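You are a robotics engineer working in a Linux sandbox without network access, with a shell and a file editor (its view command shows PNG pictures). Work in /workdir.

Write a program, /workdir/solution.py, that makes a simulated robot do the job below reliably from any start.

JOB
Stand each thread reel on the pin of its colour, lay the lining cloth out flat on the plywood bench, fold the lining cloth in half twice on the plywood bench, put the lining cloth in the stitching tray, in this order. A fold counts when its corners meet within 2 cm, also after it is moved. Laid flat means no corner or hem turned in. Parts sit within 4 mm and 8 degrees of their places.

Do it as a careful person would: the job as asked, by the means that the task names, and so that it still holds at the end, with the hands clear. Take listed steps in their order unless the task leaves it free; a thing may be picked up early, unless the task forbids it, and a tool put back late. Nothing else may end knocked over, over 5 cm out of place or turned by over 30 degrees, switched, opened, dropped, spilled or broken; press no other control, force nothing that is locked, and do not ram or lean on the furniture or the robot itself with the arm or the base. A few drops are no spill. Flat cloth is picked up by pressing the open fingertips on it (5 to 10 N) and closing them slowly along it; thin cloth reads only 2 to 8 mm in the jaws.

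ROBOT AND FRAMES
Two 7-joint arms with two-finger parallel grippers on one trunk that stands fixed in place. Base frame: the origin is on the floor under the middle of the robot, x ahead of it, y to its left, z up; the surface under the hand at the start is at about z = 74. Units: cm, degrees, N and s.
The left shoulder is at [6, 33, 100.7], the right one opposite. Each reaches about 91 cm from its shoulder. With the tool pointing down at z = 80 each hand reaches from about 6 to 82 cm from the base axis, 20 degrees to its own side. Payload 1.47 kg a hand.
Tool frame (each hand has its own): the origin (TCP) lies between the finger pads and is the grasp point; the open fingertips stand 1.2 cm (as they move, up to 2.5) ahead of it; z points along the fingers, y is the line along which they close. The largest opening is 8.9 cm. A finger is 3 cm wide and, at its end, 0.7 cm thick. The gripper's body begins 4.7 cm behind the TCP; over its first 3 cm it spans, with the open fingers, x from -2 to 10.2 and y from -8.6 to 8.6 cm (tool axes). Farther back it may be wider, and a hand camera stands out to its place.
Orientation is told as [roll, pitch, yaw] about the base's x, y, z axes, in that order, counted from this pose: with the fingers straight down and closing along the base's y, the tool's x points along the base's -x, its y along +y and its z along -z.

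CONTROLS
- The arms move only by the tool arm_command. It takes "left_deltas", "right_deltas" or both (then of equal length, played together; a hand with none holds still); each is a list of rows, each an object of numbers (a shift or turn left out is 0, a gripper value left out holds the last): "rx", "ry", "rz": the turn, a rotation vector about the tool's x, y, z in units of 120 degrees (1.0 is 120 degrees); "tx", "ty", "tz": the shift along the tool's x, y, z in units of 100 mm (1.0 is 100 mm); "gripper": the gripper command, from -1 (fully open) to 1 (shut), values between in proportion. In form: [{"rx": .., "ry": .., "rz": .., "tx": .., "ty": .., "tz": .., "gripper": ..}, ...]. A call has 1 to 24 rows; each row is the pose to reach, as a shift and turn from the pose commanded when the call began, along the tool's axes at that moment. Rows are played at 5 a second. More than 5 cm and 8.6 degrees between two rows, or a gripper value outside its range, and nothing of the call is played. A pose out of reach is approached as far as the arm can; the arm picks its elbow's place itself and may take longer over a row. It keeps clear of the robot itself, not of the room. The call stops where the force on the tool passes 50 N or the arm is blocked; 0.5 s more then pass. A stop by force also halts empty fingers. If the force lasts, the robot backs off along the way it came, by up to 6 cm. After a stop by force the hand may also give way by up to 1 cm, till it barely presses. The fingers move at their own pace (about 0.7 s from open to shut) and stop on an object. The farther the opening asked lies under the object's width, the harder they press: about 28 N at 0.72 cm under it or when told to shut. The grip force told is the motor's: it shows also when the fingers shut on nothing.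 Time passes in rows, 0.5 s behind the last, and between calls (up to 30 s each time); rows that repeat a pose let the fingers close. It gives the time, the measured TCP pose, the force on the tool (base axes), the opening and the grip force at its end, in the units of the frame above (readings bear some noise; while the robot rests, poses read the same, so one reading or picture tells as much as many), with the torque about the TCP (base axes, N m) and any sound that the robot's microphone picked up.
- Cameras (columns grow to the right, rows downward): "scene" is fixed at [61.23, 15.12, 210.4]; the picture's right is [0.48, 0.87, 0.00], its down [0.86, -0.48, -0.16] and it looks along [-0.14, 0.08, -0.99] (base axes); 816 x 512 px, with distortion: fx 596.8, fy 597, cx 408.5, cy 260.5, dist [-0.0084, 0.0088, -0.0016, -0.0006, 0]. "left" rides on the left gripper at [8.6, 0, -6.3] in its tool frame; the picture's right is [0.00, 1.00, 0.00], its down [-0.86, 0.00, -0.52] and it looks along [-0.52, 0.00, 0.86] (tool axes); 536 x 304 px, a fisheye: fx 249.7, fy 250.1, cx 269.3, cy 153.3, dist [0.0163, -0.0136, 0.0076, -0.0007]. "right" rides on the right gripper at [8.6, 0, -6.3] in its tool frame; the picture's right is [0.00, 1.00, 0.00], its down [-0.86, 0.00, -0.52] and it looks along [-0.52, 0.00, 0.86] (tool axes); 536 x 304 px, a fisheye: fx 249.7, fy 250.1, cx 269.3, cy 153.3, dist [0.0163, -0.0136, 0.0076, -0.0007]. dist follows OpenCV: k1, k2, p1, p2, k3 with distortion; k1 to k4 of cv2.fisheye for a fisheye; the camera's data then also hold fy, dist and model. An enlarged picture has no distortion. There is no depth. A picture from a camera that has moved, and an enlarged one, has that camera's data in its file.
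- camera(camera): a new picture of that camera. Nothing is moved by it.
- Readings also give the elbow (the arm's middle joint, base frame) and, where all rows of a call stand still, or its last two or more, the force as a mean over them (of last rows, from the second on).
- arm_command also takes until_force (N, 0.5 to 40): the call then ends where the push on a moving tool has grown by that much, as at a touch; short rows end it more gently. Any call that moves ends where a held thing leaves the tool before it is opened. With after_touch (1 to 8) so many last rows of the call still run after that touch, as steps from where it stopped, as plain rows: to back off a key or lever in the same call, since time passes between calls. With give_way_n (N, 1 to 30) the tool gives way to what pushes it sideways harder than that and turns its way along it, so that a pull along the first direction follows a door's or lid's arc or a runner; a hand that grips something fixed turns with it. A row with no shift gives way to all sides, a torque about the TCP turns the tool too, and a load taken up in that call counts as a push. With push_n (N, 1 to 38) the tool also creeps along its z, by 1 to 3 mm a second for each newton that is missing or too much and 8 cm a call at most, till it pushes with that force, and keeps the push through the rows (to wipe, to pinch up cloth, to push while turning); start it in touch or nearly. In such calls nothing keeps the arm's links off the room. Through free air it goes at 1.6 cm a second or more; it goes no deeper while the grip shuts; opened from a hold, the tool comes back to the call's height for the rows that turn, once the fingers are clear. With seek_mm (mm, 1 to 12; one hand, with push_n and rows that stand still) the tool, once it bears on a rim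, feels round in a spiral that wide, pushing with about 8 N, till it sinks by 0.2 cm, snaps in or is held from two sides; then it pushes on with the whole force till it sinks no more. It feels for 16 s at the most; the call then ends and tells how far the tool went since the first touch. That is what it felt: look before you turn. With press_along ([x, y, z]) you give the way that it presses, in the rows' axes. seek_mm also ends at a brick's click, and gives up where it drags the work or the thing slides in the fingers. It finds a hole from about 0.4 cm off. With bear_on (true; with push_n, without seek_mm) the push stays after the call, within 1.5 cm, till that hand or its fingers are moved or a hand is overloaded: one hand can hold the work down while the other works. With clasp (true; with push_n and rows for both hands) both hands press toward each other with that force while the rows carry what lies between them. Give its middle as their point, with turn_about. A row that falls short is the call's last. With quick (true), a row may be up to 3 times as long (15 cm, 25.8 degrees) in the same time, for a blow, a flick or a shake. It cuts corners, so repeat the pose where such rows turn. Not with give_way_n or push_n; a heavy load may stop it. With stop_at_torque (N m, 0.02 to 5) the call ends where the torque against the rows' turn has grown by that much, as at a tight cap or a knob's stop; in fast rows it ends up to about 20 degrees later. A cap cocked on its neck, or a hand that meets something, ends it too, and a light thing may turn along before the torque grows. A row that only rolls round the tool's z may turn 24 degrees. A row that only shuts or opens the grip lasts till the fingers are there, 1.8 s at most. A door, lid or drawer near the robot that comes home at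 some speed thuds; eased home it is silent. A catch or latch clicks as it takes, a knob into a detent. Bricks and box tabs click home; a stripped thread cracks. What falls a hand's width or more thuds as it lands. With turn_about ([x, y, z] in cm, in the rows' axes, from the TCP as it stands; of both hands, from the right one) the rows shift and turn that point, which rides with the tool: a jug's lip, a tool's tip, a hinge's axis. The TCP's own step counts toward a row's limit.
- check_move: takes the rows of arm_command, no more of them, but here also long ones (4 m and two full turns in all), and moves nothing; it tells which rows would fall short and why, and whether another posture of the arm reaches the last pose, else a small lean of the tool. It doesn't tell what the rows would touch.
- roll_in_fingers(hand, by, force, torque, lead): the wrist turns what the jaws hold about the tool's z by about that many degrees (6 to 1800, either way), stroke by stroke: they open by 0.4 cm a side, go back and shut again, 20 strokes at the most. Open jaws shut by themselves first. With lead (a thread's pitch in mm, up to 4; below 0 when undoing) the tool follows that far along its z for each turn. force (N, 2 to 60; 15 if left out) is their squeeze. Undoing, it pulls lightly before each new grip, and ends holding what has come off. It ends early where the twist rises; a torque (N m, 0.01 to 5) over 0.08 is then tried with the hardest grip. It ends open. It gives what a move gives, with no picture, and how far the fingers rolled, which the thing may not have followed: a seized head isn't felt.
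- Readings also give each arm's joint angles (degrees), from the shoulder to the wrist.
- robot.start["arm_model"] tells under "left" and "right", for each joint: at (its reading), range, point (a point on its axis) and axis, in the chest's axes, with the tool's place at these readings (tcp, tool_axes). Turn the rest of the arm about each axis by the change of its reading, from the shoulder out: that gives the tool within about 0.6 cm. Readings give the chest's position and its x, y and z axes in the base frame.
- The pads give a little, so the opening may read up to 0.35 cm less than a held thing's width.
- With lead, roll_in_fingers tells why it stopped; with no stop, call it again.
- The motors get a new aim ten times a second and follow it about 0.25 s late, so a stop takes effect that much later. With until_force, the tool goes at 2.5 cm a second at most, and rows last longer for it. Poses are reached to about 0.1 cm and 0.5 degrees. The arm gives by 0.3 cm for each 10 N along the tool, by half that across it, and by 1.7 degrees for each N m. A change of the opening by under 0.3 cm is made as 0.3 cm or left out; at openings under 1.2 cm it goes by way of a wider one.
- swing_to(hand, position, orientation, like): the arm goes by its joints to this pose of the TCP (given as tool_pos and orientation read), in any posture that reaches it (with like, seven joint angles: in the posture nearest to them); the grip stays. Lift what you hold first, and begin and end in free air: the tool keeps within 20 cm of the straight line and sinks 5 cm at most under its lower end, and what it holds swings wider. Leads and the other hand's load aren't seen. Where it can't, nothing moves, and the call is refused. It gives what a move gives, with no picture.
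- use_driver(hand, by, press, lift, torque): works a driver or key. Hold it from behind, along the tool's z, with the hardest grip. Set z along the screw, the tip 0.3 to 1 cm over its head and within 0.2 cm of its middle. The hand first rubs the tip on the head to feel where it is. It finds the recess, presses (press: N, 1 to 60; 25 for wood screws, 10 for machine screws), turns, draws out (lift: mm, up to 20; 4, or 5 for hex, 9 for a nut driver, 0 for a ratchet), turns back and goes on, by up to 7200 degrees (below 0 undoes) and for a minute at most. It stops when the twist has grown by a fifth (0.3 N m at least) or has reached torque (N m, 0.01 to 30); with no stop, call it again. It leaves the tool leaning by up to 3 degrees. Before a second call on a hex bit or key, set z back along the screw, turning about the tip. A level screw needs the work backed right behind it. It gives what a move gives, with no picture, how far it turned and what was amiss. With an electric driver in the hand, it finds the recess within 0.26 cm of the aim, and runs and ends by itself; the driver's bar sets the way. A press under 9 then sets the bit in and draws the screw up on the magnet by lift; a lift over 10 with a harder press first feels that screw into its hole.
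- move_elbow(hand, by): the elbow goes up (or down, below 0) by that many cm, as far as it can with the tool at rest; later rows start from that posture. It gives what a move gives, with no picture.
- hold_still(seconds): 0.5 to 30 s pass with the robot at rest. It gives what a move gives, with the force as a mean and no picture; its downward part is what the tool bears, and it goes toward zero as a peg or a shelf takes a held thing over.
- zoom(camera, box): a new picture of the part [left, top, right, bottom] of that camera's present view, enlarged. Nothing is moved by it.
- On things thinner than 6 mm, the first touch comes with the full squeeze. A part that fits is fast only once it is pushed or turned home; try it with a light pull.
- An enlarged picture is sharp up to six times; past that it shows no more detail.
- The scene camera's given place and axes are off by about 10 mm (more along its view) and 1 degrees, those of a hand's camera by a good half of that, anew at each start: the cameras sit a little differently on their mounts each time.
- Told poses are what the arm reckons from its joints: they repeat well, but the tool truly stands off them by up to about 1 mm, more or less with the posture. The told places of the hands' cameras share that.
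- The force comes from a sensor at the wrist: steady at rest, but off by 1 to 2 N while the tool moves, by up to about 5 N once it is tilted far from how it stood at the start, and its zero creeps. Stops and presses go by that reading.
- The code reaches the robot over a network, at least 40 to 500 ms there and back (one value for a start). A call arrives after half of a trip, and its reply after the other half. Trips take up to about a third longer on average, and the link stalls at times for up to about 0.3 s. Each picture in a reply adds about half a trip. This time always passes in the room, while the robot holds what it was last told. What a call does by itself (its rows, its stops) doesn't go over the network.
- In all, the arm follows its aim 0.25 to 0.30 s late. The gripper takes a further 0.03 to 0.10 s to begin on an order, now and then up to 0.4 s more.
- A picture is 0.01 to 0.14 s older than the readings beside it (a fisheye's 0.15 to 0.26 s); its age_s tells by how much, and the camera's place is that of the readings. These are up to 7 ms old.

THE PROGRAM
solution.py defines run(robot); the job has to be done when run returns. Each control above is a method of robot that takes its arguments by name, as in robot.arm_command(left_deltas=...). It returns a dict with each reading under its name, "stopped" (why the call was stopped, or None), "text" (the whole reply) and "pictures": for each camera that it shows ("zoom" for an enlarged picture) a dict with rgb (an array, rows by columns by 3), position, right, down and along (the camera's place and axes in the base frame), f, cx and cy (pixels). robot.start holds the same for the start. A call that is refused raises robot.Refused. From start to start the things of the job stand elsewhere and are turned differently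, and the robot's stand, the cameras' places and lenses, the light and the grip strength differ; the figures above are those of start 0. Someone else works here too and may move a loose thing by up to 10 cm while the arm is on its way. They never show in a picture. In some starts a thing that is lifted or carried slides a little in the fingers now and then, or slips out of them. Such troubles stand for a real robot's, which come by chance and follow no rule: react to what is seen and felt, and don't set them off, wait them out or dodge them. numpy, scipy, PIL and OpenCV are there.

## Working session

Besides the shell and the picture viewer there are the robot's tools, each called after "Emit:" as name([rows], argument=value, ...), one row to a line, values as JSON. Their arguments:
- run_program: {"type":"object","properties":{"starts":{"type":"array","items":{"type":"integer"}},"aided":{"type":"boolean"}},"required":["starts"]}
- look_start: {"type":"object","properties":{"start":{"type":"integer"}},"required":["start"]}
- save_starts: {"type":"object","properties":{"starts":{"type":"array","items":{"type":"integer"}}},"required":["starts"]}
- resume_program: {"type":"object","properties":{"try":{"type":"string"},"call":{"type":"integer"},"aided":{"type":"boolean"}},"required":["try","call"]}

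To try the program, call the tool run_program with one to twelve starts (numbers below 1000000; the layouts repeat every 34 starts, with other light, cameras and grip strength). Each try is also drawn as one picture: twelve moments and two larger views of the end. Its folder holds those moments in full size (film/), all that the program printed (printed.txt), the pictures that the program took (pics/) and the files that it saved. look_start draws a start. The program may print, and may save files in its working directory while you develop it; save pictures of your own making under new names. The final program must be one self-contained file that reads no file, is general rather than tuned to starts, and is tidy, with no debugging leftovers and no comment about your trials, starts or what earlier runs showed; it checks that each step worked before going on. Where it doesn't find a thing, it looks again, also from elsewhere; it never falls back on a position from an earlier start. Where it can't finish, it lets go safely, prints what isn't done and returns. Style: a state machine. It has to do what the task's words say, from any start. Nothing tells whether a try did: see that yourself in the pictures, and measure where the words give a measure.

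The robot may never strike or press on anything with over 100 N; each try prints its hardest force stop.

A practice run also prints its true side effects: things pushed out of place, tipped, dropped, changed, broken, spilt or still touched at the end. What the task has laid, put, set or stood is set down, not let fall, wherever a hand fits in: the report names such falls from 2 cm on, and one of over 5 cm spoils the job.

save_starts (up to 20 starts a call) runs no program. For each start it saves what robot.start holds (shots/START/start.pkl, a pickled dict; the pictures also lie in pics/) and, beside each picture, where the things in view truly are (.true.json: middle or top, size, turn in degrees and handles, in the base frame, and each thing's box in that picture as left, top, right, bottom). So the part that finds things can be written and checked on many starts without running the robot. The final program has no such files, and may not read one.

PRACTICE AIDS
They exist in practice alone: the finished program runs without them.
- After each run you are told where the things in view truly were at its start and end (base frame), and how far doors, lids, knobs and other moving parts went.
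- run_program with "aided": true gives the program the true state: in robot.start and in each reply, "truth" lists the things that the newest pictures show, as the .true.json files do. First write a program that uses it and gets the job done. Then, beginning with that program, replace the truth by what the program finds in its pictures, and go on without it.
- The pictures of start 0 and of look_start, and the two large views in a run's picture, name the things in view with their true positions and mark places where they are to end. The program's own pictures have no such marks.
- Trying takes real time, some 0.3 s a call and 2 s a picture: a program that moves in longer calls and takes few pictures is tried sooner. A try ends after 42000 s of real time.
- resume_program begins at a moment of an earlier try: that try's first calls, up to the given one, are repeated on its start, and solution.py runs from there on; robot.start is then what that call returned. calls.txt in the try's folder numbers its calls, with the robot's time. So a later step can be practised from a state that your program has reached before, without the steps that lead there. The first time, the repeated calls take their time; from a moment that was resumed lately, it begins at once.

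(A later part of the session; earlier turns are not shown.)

```bash
cd /workdir; wc -l src/*.py; cat build.sh; cat exp/x12.py; cat exp/quick.py | head -60; cat dev/z.sh; ls exp
```

```text
    72 src/a_head.py
   224 src/b_arm.py
   293 src/c_body.py
   143 src/d_view.py
   232 src/e_find.py
   126 src/e_outline.py
   258 src/f_world.py
   384 src/g_reels.py
   792 src/h_cloth.py
    59 src/z_main.py
  2583 total
#!/bin/bash
cd /workdir; cat src/*.py "$@" > solution.py; python -c "import ast;ast.parse(open('/workdir/solution.py').read())"

LIMIT[:]=[3000,3000]
_look=Job.look_at_cloth
def _look2(self):
    n=_look(self); log('  MISFIT',*[f'{self.misfit(k):.2f}' for k in range(3)],f'bare {self.place.bare(self.cloth.rim).min():.1f}')
    if n is None: log('DONE'); raise _Watchdog()
    return n
_look2.__name__='look_at_cloth'
Job.look_at_cloth=_look2
P['gates']=(1.0,1.4,1.5,2.0)
MOST_SECONDS=9000

# practice only: stand the loose reels aside instead of pinning them
def _choose(self):
    p=self.place
    for c in COLOURS:
        if self.tries[c]<8 and (c not in p.standing or p.standing[c][1]<p.board.centre[1]-5):
            self.colour=c; self.tries[c]+=1
            if c not in p.standing: return self.find_reel
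            for tilt in GRIP_TILTS:
                if not self.reel_route('left',p.standing[c],tilt,REEL_OPENING): continue
                for x in (52,58,46,64,40):
                    s=at([x,p.board.centre[1]+10],79.6)
                    if min(length(s[:2]-t[:2]) for t in p.standing.values())>5 and self.reel_route('left',s,tilt,REEL_OPENING):
                        self.hand,self.tilt,self.spot='left',tilt,s; return self.take_reel
            return self.choose_reel
    return self.begin_cloth
_choose.__name__='choose_reel'
Job.choose_reel=_choose
#!/bin/bash
cd /workdir; echo "Q=dict($2)" > exp/q.py; ./build.sh exp/dbg.py exp/res.py exp/wlib.py exp/slib.py exp/q.py exp/$1.py
dbg.py
e1.py
e2.py
e3.py
olib.py
plib.py
q.py
queue.txt
quick.py
reelonly.py
res.py
slib.py
u1.py
u2.py
u3.py
u4.py
v1.py
v2.py
v3.py
v4.py
v5.py
v6.py
v7.py
w1.py
w2.py
w3.py
w4.py
wlib.py
x1.py
x10.py
x11.py
x12.py
x2.py
x3.py
x4.py
x5.py
x6.py
x7.py
x8.py
x9.py
y1.py
y2.py
y3.py
y4.py
y5.py
y6.py
y7.py
y8.py
y9.py
z1.py
z10.py
z11.py
z2.py
z3.py
z4.py
z5.py
z6.py
z7.py
z8.py
z9.py
zlib.py
```

```bash
cd /workdir; sed -n 1,420p src/h_cloth.py
```

```text
# ---------------------------------------------------------------- states: the cloth

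PINCH_OPENING, CORNER_INSET, FINGER_THICKNESS = 5.5, 2.0, 0.7
SCOOP_DEPTH, SCOOP_INSET, SCOOP_BRINK = 2.2, 2.4, 0.4
OVERHANG = (1.9, 2.4, 3.0)  # the least, best and most for the scoop, as it looks from above
ARM_GIVE = 0.04  # cm for each newton
TOUCH = 15.0  # N, ends a move that meets something unforeseen
TWO_LAYERS = 0.33  # the least opening of fingers that hold a ridge of two layers
FOUR_LAYERS = (0.27, 0.8)  # the opening of fingers that hold four layers by their faces
CLOTH_AREA = CLOTH_SIDES[0] * CLOTH_SIDES[1]
CORNER_PATS = ((3.6, 3.6), (1.3, 4.2), (4.2, 1.3), (2.4, 2.4), (1.3, 1.3))  # from its two hems
END_PATS = list(itertools.product((0.0, 2.7, 5.4, 8.0), (4.0, 2.7, 1.4)))  # along the end and inward
# Ways to carry the folded cloth: flip, tilt and outward lean. Its layers shift least if it is well tilted and not flipped.
TILTED, UPRIGHT = ((0, 45, 0), (0, 30, 0), (0, 30, 20)), ((0, 15, 0), (0, 15, 20), (0, 15, 40))
FLIPPED = (180, 30, 0), (180, 30, 20), (180, 15, 20), (180, 15, 40)
CARRIES = (30.0, TILTED), (30.0, UPRIGHT), (23.0, TILTED + UPRIGHT), (30.0, FLIPPED), (23.0, FLIPPED)  # ranked, each with the scoop's cant
GRIP_PATS = list(itertools.product((4.4, 1.8), (5.2, 3.9, 2.6, 1.3)))
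P = dict(drags=(4.0, 5.0), stagger=0.5, depth=4.0, height=2.5, slack=0.8, gates=(0.9, 1.3, 1.3, 2.0),
         odepth=4.4, oforce=20.0, ostep=0.17, oshort=0.2, slant=0.25)


@dataclass(frozen=True)
class Pinch:
    """Both fingers pressed on the cloth, to meet at a spot. They move evenly, or one is the anchor
    on the spot, higher by a step, while the other sweeps toward it."""
    spot: np.ndarray
    sweep: np.ndarray
    opening: float
    force: float = 10.0
    anchored: bool = False
    step: float = 0.0
    most_tilt: float = 42.0

    def pose(self, turn, opening, z):
        cant = math.degrees(math.asin(self.step / (max(opening, 2.0) + 2 * FINGER_THICKNESS)))
        return turn.leaning(cant * self.sweep).touching(at(self.spot - self.anchored * opening / 2 * self.sweep, z), opening)

    def levelled(self, moment):
        """The same with the step that puts most of the force on the sweeping finger, given the moment of that force."""
        return replace(self, step=self.step + np.clip(0.003 * (moment @ self.sweep + 26.0), -0.03, 0.2)) if self.step else self

    def closing(self, turn, z):
        """The poses and openings by which the fingers shut at a height and ease off."""
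        openings = (self.opening, *np.linspace(self.opening, 0.5, round(3.0 + 1.4 * self.opening)))
        steps = [(opening, z) for opening in openings] + [(0.0, BENCH_Z + 0.2)] * 4
        return [(self.pose(turn, *step), step[0]) for step in steps]


@dataclass(frozen=True)
class Scoop(Pinch):
    """The pinch for a side that overhangs the bench. The anchor holds it down at the bench's edge
    till the other finger has come up from below; then both rise, and take all its layers by their
    faces. aside: from the side's middle. span: the size behind it."""
    cant: float = 0.0
    overhang: float = 0.0
    aside: np.ndarray = None
    span: float = 0.0

    @property
    def hang(self):
        """How far down the cloth reaches when it hangs from here."""
        return np.hypot(self.span - SCOOP_DEPTH + 1.0, 2 * length(self.aside) + SCOOP_INSET)

    def hanging(self, arm, turn, point, swing, flip, tilt, stops):
        """Poses along the diagonal of the cloth as it would lie, held at a point, swung round and perhaps flipped.
        At each stop (run, height, share) the tool is tilted and turned, so that it hangs by this diagonal."""
        aside, inward = Frame(np.zeros(2), swing).place([self.aside, self.sweep * way(flip)[0]])
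        diagonal = unit((self.span / 2 - 2.5) * inward - aside)
        turns = [turn.leaning(share * tilt * unit(aside)).turned(share * tilt * np.sign(across(inward) @ diagonal), turn.pos) for *_, share in stops]
        return [arm.reaching(at(point + run * diagonal, BENCH_Z + z), turn.heading, turn.lean) for (run, z, _), turn in zip(stops, turns)]

    def pose(self, turn, opening, z):
        pose = turn.leaning(self.cant * self.sweep)
        x, y, ahead = pose.axes.T
        anchor = at(self.spot, BENCH_Z + CLOTH_THICKNESS + 1.5 * abs(x[2])) + (z - BENCH_Z) * ahead / ahead[2]
        return pose.to(anchor - opening / 2 * y * np.sign(y[:2] @ self.sweep) - tip_ahead(opening) * ahead)

    def risen(self, turn, opening, share=1.0):
        return self.pose(turn, opening, BENCH_Z).shifted(share * at(0.7 * self.sweep, 1.0))

    def closing(self, turn, z):
        touch = min(0.85 * self.overhang, self.opening - 0.3)
        return ([(self.pose(turn, opening, z), opening) for opening in (self.opening, *np.linspace(self.opening, touch, 4))]
                + [(self.risen(turn, *step), step[0]) for step in np.linspace((touch, 0.0), (1.0, 1.0), 6)[1:]]
                + [(self.risen(turn, opening), opening) for opening in (0.5, 0.0, 0.0, 0.0, 0.0)])


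@dataclass(frozen=True)
class Packet:
    """The twice folded cloth: its corners, and the way from its loose ends to its second fold."""
    corners: np.ndarray
    toward_fold: np.ndarray

    @property
    def near_side(self):
        """The middle of the side that faces the robot, the way inward from it, and the sizes along and across it."""
        middles = side_middles(self.corners)
        k = int(np.argmin(middles[:, 0]))
        return *side_of(self.corners, k), length(middles[k - 1] - middles[k - 3]), length(middles[k - 2] - middles[k])


def side_of(corners, k):
    """The middle of a side of a figure, and the way inward from it."""
    return side_middles(corners)[k], across(unit(corners[(k + 1) % 4] - corners[k]))


def side_middles(corners):
    return (corners + np.roll(corners, -1, 0)) / 2


def rectangle(low, high):
    return np.array([low, (high[0], low[1]), high, (low[0], high[1])], float)


def filling(low, high):
    """Points all over a rectangle."""
    return np.stack(np.meshgrid(*np.linspace(low, high, 15).T), -1).reshape(-1, 2)


def trail(hang, first, last):
    """Runs and heights by which a hanging cloth is begun to be laid down: it is dragged when its
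    hem first touches, so that this trails, and again at last."""
    touch = hang + first + last
    return [(touch + 1.5, hang + 1.5), (touch - 1.5, hang - 1.5), (touch - 1.5 - first, hang - 3.5)]


def drape(hang, edge):
    """The same for a cloth that is let down beyond the bench's edge and drawn up over it."""
    return [(edge + 2.5, hang + 2.0), (edge + 2.5, hang - 5.5), (edge - 0.45 * hang, 0.58 * hang)]


def distinct(frames, costs, count):
    """The numbers of the cheapest frames that differ from each other."""
    best = []
    for k in np.argsort(costs)[:600]:
        if len(best) < count and all(length(frames[k].centre - frames[b].centre) + abs(frames[k].yaw - frames[b].yaw) / 4 > 3.2 for b in best):
            best.append(k)
    return best


def legs(routes, first, last=None):
    """The key poses of routes, as legs for all their hands."""
    return [{route.hand: route.keys[k] for route in routes} for k in range(len(routes[0].keys))[first:last]]


def endings(turn, goal, ahead, ways):
    """Yields the costs and poses of ways to set a held hem down at a goal. At best the tool leans,
    and its rear finger then strokes the hem down, which might else fall backward."""
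    for lean, stroke in ways:
        last = turn.leaning(-lean * ahead)
        opened = last.touching(goal + at(0.02 * lean * ahead, 0.0), 3.0)
        away = opened.shifted(at(stroke * ahead, 0.2))
        yield 120.0 - 2 * lean - 10 * stroke, [last.touching(goal + at(-2.3 * ahead, 2.8)), last.touching(goal), opened, away, away.raised(5.0)]


def sliding(shift):
    """The way on from a pinch for open fingers that slide along the bench."""
    def onward(hand, pinch, turn):
        end = pinch.pose(turn, pinch.opening, BENCH_Z).shifted(shift)
        yield 0.0, [end, end.at_height(TRAVEL_Z)]

    return onward


def patting(pats):
    """The same for fingers that touch down at several spots."""
    def onward(hand, _, turn):
        poses = [pat.pose(turn, 0.0, BENCH_Z) for pat in pats]
        yield 0.0, [*poses, poses[-1].at_height(TRAVEL_Z)]

    return onward


def first_of(plans):
    return next(filter(None, plans), [])


def cheapest(plans):
    return min(filter(None, plans), key=total_price, default=[])


class ClothStates:
    """The states that lay the cloth out, fold it and put it in the tray."""

    def begin_cloth(self):
        self.place.heap = []
        self.fallback = self.recover_cloth
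        return self.look_at_cloth

    def look_at_cloth(self):
        """Tells from the cloth's outline how far the job has come, and so what is next."""
        self.cloth = self.place.cloth_outline()
        if self.overhangs():
            return self.draw_back
        turned_back = self.folds == 2 and self.cloth.turned_back()
        if self.touch_up and self.misfit(self.folds) < 2.0:
            state, self.touch_up = self.touch_up, None
            return state
        stored = self.folds == 2 and self.place.in_tray(self.cloth.rim)
        folds = min(range(self.folds + 1), key=self.misfit)
        on_bench = folds or self.place.bare(self.cloth.rim).min() > -1.0 - self.tries["stuck"]
        if turned_back or not on_bench or self.misfit(folds) > P["gates"][folds + (folds == 2 and self.tries["pushes"] > 0)]:
            return self.lift_cloth
        self.folds, self.cloth_steps, self.lifted_area = folds, folds + 1 + stored, 0.0
        return (self.fold_once, self.fold_again, self.push_to_edge, None)[folds + stored]

    def overhangs(self):
        """Whether the cloth lies spread, with a hem at the bench's front edge."""
        at_edge = (self.cloth.rim[:, 0] < self.place.corner[0] + 1.5).sum() * self.cloth.STEP
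        self.tries["draws"] = self.tries["draws"] + 1 if at_edge > 8.0 and self.cloth.area > 0.7 * CLOTH_AREA else 0
        return 0 < self.tries["draws"] < 3

    def misfit(self, folds):
        """How far the outline is from that of a cloth that lies flat or is neatly folded so often."""
        shapes = [np.tile(np.divide(CLOTH_SIDES, parts), 2) for parts in itertools.product((1, 2), (1, 2)) if np.prod(parts) == 2 ** folds]
        off = min(np.abs(np.roll(self.cloth.sides, k) - shape).max() for shape in shapes for k in (0, 1))
        return max(off, self.cloth.unevenness)

    # Taking hold of it and letting go.

    def cloth_routes(self, options, opening=PINCH_OPENING, **how):
        if not all(options.values()):
            return []
        if len(options) == 1:
            how["other"] = self.place.parking(OTHER[next(iter(options))]).postures
        return self.body.routes_together(options, opening, self.place.blocks(), **how)

    def pinch_options(self, hand, pinches, outboard, onward):
        """The ways to take one of some pinches and go on, best with the camera outboard; onward
        yields costs and further poses for the hand, a pinch and a turn of the tool."""
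        grips = []
        tilts = [tilt for tilt in (0, 7, -7, 16, -16, 28, -28, 42, -42) if abs(tilt) <= pinches[0].most_tilt]
        for (rank, pinch), side, tilt in itertools.product(enumerate(pinches), (90, -90), tilts):
            heading = bearing(pinch.sweep) + side
            turn = self.body.arm[hand].unwound(Pose.tilted(at(pinch.spot, BENCH_Z), heading, tilt))
            grip = pinch.pose(turn, pinch.opening, BENCH_Z)
            grips.append((abs(tilt) + 40 * rank + 10 * (way(heading) @ outboard < 0), [grip.at_height(TRAVEL_Z), grip], (pinch, turn)))
        clear = [route.keys for route in self.body.routes(hand, grips, pinches[0].opening, self.place.blocks()) if route.room > 0]
        grips = sorted((grip for grip in grips if any(grip[1] is keys for keys in clear)), key=lambda grip: grip[0])
        return [(cost + more, keys + poses, note) for cost, keys, note in grips[:9] for more, poses in onward(hand, *note)]

    def either_hand(self, pinch, onward, opening=None):
        """The best route for one hand to take a pinch and go on, perhaps with another opening."""
        return cheapest(self.cloth_routes({hand: self.pinch_options(hand, [pinch], way(0.0), onward)}, opening or pinch.opening) for hand in HANDS)

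    def press(self, grips, openings, ground=BENCH_Z):
        """Puts the fingers down on the cloth. grips: for each hand a pinch and the turn of the
        tool. Returns the poses last aimed at, and the height to which each hand has to go for its force."""
        body = self.body

        def poses(heights):
            return {hand: pinch.pose(turn, openings[hand], heights[hand]) for hand, (pinch, turn) in grips.items()}

        if any(body.pose(hand).tips[2] > ground + 3.0 for hand in grips):
            body.move({**poses(dict.fromkeys(grips, ground + 1.8)), "open": openings}, until_force=TOUCH)
        free, heights = {hand: body.force(hand)[2] for hand in grips}, dict.fromkeys(grips, ground - 0.1)
        body.move(poses(heights), speed=4.0)
        for again in (True, False):
            aims, pushes = poses(heights), {hand: body.force(hand)[2] - free[hand] for hand in grips}
            heights = {hand: heights[hand] - ARM_GIVE * max(pinch.force - pushes[hand], -10.0) for hand, (pinch, _) in grips.items()}
            if not again or all(pushes[hand] > pinch.force / 2 for hand, (pinch, _) in grips.items()):
                return aims, heights
            body.check(body.play({hand: [(pose, None)] for hand, pose in poses(heights).items()}, aims))

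    def pinch(self, grips):
        """Presses the open fingers on the cloth, shuts them along the bench and eases off."""
        aims, heights = self.press(grips, {hand: pinch.opening for hand, (pinch, _) in grips.items()})
        self.holding = {**self.holding, **grips}
        reply = self.body.play({hand: pinch.levelled(self.body.moment(hand)).closing(turn, heights[hand]) for hand, (pinch, turn) in grips.items()}, aims)
        if reply["stopped"]:
            self.body.move({hand: self.body.pose(hand).raised(0.4) for hand in grips}, {"open": dict.fromkeys(grips, 0.0), "wait": 0.8})
        self.note_holds()

    def note_holds(self):
        self.holding = {hand: grip for hand, grip in self.holding.items() if self.body.opening(hand) > 0.05}

    def approach(self, routes):
        """Goes to the beginning of routes and on down toward the cloth."""
        for hand in set(HANDS) - {route.hand for route in routes}:
            self.place.park(hand)
        for route in sorted(routes, key=lambda route: -route.keys[0].pos[0]):
            self.place.go(route)
        self.body.move({**{route.hand: route.keys[1].raised(7.0) for route in routes},
                        "open": {route.hand: route.note[0].opening for route in routes}})

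    def take(self, routes):
        """Pinches the cloth at the beginning of routes. Returns whether all hands hold it."""
        self.approach(routes)
        self.pinch({route.hand: route.note for route in routes})
        return len(self.holding) == len(routes)

    def spread(self, grips):
        """Presses the shut fingers down and opens them along the bench, which draws flat what they held."""
        aims, heights = self.press(grips, dict.fromkeys(grips, 0.0))
        tracks = {}
        for hand, (pinch, turn) in grips.items():
            z = heights[hand]
            steps = [(opening, z) for opening in (0.0, *np.linspace(1.3, pinch.opening, 9))]
            steps += [(pinch.opening, height) for height in (z, z + 1.0, *np.linspace(z + 4.0, TRAVEL_Z - 2.0, 4))]
            tracks[hand] = [(pinch.pose(turn, opening, height), opening) for opening, height in steps]
        self.holding = {}
        self.body.check(self.body.play(tracks, aims))

    def release(self, opening, down, opened, *onward):
        """Opens the fingers slowly on their way from one pose to the next, and takes them onward."""
        self.holding = {}
        self.body.check(self.body.play({hand: [(down[hand].blend(pose, t), opening * t) for t in (*np.linspace(0.3, 1.0, 5), 1.0, 1.0)]
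                                        for hand, pose in opened.items()}))
        self.body.move(*onward[:-1], {**onward[-1], "speed": 16.0}, speed=6.0)

    def slide(self, routes):
        self.approach(routes)
        aims, heights = self.press({route.hand: route.note for route in routes}, {route.hand: route.note[0].opening for route in routes})
        count = 2 + max(steps_needed(*route.keys[1:3], 1.2, 7.0) for route in routes)
        tracks = {route.hand: [(pose.raised(heights[route.hand] - BENCH_Z), None) for pose in between([route.keys[k] for k in (1, 1, 2, 2)], (1, count, 2))]
                  for route in routes}
        self.body.check(self.body.play(tracks, aims))
        if self.body.attempt(*legs(routes, -1))["stopped"]:
            self.body.move(*legs(routes, -1))

    def trailing(self, hand, goal, back, turn, runs, lean, opening):
        """The poses to lower a hanging cloth by runs and heights to a goal, so that it trails out behind, and to leave it."""
        *high, low, down = [at(goal + run * back, BENCH_Z + height) for run, height in runs]
        poses = [self.body.arm[hand].reaching(point, turn.heading, turn.lean) for point in high]
        turn = turn.leaning(lean * back)
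        opened = turn.touching(down - at((opening / 2 - 0.75) * back, 0.0), opening)
        return poses + [turn.touching(low), turn.touching(down), opened, opened.raised(5.0), opened.at_height(TRAVEL_Z)]

    def trail_down(self, steps, speed):
        """Goes through the legs by which a hanging cloth is trailed out, till the fingers are down."""
        *hung, touch, drag, low, down = steps
        self.body.move(*hung, {"wait": 1.0}, speed=1.4 * speed)
        self.body.move(touch, drag, low, speed=speed)
        self.body.move(down, until_force=TOUCH)
        return unit(sum(low[hand].tips - down[hand].tips for hand in down)[:2])

    # Laying it out.

    def places_to_lay(self, width, aheads=(3.0, 5.5, 8.0, 11.0, 14.0), yaws=range(-20, 21, 4)):
        """Frames for the cloth's near edge, some way ahead of the bench's, between tray and board; the best first."""
        place = self.place
        shape = filling((0.0, -width / 2), (CLOTH_SIDES[int(width < np.mean(CLOTH_SIDES))], width / 2))
        frames = [Frame(place.corner + [ahead, aside], yaw) for ahead in aheads for aside in np.arange(45.0, 95.0) for yaw in yaws]
        points = np.array([frame.place(shape) for frame in frames])
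        free = place.bare(np.maximum(points, place.corner + [7.0 * (min(aheads) < 3.0), 0.0])).min(1)
        costs = (5 * np.maximum(3.0 - free, 0) - 0.3 * np.minimum(free, 7.0) + 0.3 * np.abs(points[..., 0].min(1) - 29.0)
                 + np.array([abs(frame.yaw) / 5 + abs(frame.centre[1]) / 10 for frame in frames]))
        return [frames[k] for k in distinct(frames, costs, 12)]

    def lift_routes(self, tips, top_layer, hang, backward):
        """Routes on which hands sweep up tips of the cloth, or pinch only their top layer, and hold it
        up between them over a place. Unless it may be backward, the hem that they hold ends facing the robot."""
        points = {hand: tip.point for hand, tip in tips.items()}
        middle = self.cloth.rim.mean(0)
        chords = {hand: points.get(OTHER[hand], middle) - points[hand] for hand in tips}
        width = np.clip(length(chords["left"]) - 5.0, 17.0, 30.0) if len(tips) == 2 else 0.0
        options = {}
        for hand, tip in tips.items():
            toward = 1 if (tip.ways[0] - tip.ways[1]) @ chords[hand] > 0 else -1
            along = tip.ways[toward < 0]
            swing = wrap(-90 * SIDE[hand] - bearing(chords[hand])) + wrap(bearing(chords[hand]) - bearing(along))
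            end = hang + [0.0, SIDE[hand] * width / 2]
            turned = width / 2 * unit(unit(-chords[hand]) + [0.0, SIDE[hand]])
            midway = (np.mean(list(points.values()), 0) + hang) / 2 + turned

            def onward(hand, pinch, turn, swing=swing * (width > 0), midway=midway, end=end):
                arm = self.body.arm[hand]
                for lean in (0.0, 25.0):
                    yield lean / 5, [turn.touching(at(pinch.spot, BENCH_Z + 9.0)),
                                     arm.reaching(at(midway, 102.0), turn.heading + swing / 2, lean * way(arm.outward(midway))),
                                     arm.reaching(at(end, 122.0), turn.heading + swing, lean * way(arm.outward(end)))]

            inward = toward * across(along)
            if width and way(bearing(inward) + swing)[0] < 0 and not backward:
                return []
            sweeps = [(tip.point + (CORNER_INSET + skew / 40) * along + P["depth"] * inward, way(skew) @ [inward, along]) for skew in (0.0, 40.0)]
            pinches = [Pinch(spot + 0.5 * along, sweep, 5.0) if top_layer else Pinch(spot, sweep, P["depth"] + 1.5, anchored=True) for spot, sweep in sweeps]
            options[hand] = self.pinch_options(hand, pinches, -np.add(*tip.ways), onward)
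        return self.cloth_routes(options)

    def lift_choices(self, spread, stuck):
        """Yields lists of ways to take the cloth, the best first: by two tips, or else by one. A cloth
        that is spread, or has not opened further, is best taken by another side than last time."""
        cloth, laid_away = self.cloth, self.trailed[0] < 0
        if spread:
            same = cloth.area < 0.9 * CLOTH_AREA and not stuck and not laid_away
            liking = (0.6 + stuck) * np.array([same, 1.0, 2.0 * (laid_away or stuck == 2)])
        else:
            liking = {1: (0.0, 0.5, 3.0), 2: (0.0, 3.0, 0.5)}.get(stuck, (0.0, 0.0, 0.0))

        def worth(pair):
            side = (pair[0].point + pair[1].point) / 2 - cloth.rim.mean(0)
            return cloth.worth(*pair) * (1.0 + (length(side) > 4.0) * liking[np.digitize(unit(side) @ self.trailed, (-0.7, 0.7))])

        tips = [tip for tip in cloth.tips if tip.point[0] > self.place.corner[0] + 2.0] or cloth.tips
        pairs = sorted(((a, b) for a, b in itertools.combinations(tips, 2) if length(a.point - b.point) > 17), key=worth, reverse=True)
        for pair in pairs[:8] if spread or stuck < 4 else []:
            yield [dict(zip(HANDS, pair)), dict(zip(HANDS, pair[::-1]))]
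        for tip in sorted(tips, key=lambda tip: -tip.quality):
            yield [{hand: tip} for hand in HANDS]

    def lift_cloth(self):
        """Takes the cloth by what look like the ends of an edge, holds it up and stretches it. If it
        may lie double, every other try takes only the top layer."""
        body, area = self.body, self.cloth.area
        self.tries["stuck"] = 1 if self.folds else 0 if area > 1.04 * self.lifted_area else self.tries["stuck"] + 1
        self.folds, self.cloth_steps, self.lifted_area = 0, 0, area
        self.tries["pinches"] = self.tries["pushes"] = 0
        spread, stuck = area > 0.8 * CLOTH_AREA, self.tries["stuck"] % 5
        hang = self.places_to_lay(CLOTH_SIDES[0])[0].place([24.0, 0.0])
        routes = first_of(cheapest(self.lift_routes(tips, stuck % 2 and not spread, hang, backward) for tips in ways)
                          for ways in self.lift_choices(spread, stuck) for backward in (False, True))
        if not routes:
            raise Setback("no hand can take the lining cloth")
        if not self.take(routes):
            missed = {route.hand: route.note for route in routes if route.hand not in self.holding}
            body.move({hand: body.pose(hand).raised(4.0) for hand in missed})
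            self.pinch({hand: (replace(pinch, spot=pinch.spot + 2.0 * unit(self.cloth.rim.mean(0) - pinch.spot)), turn)
```

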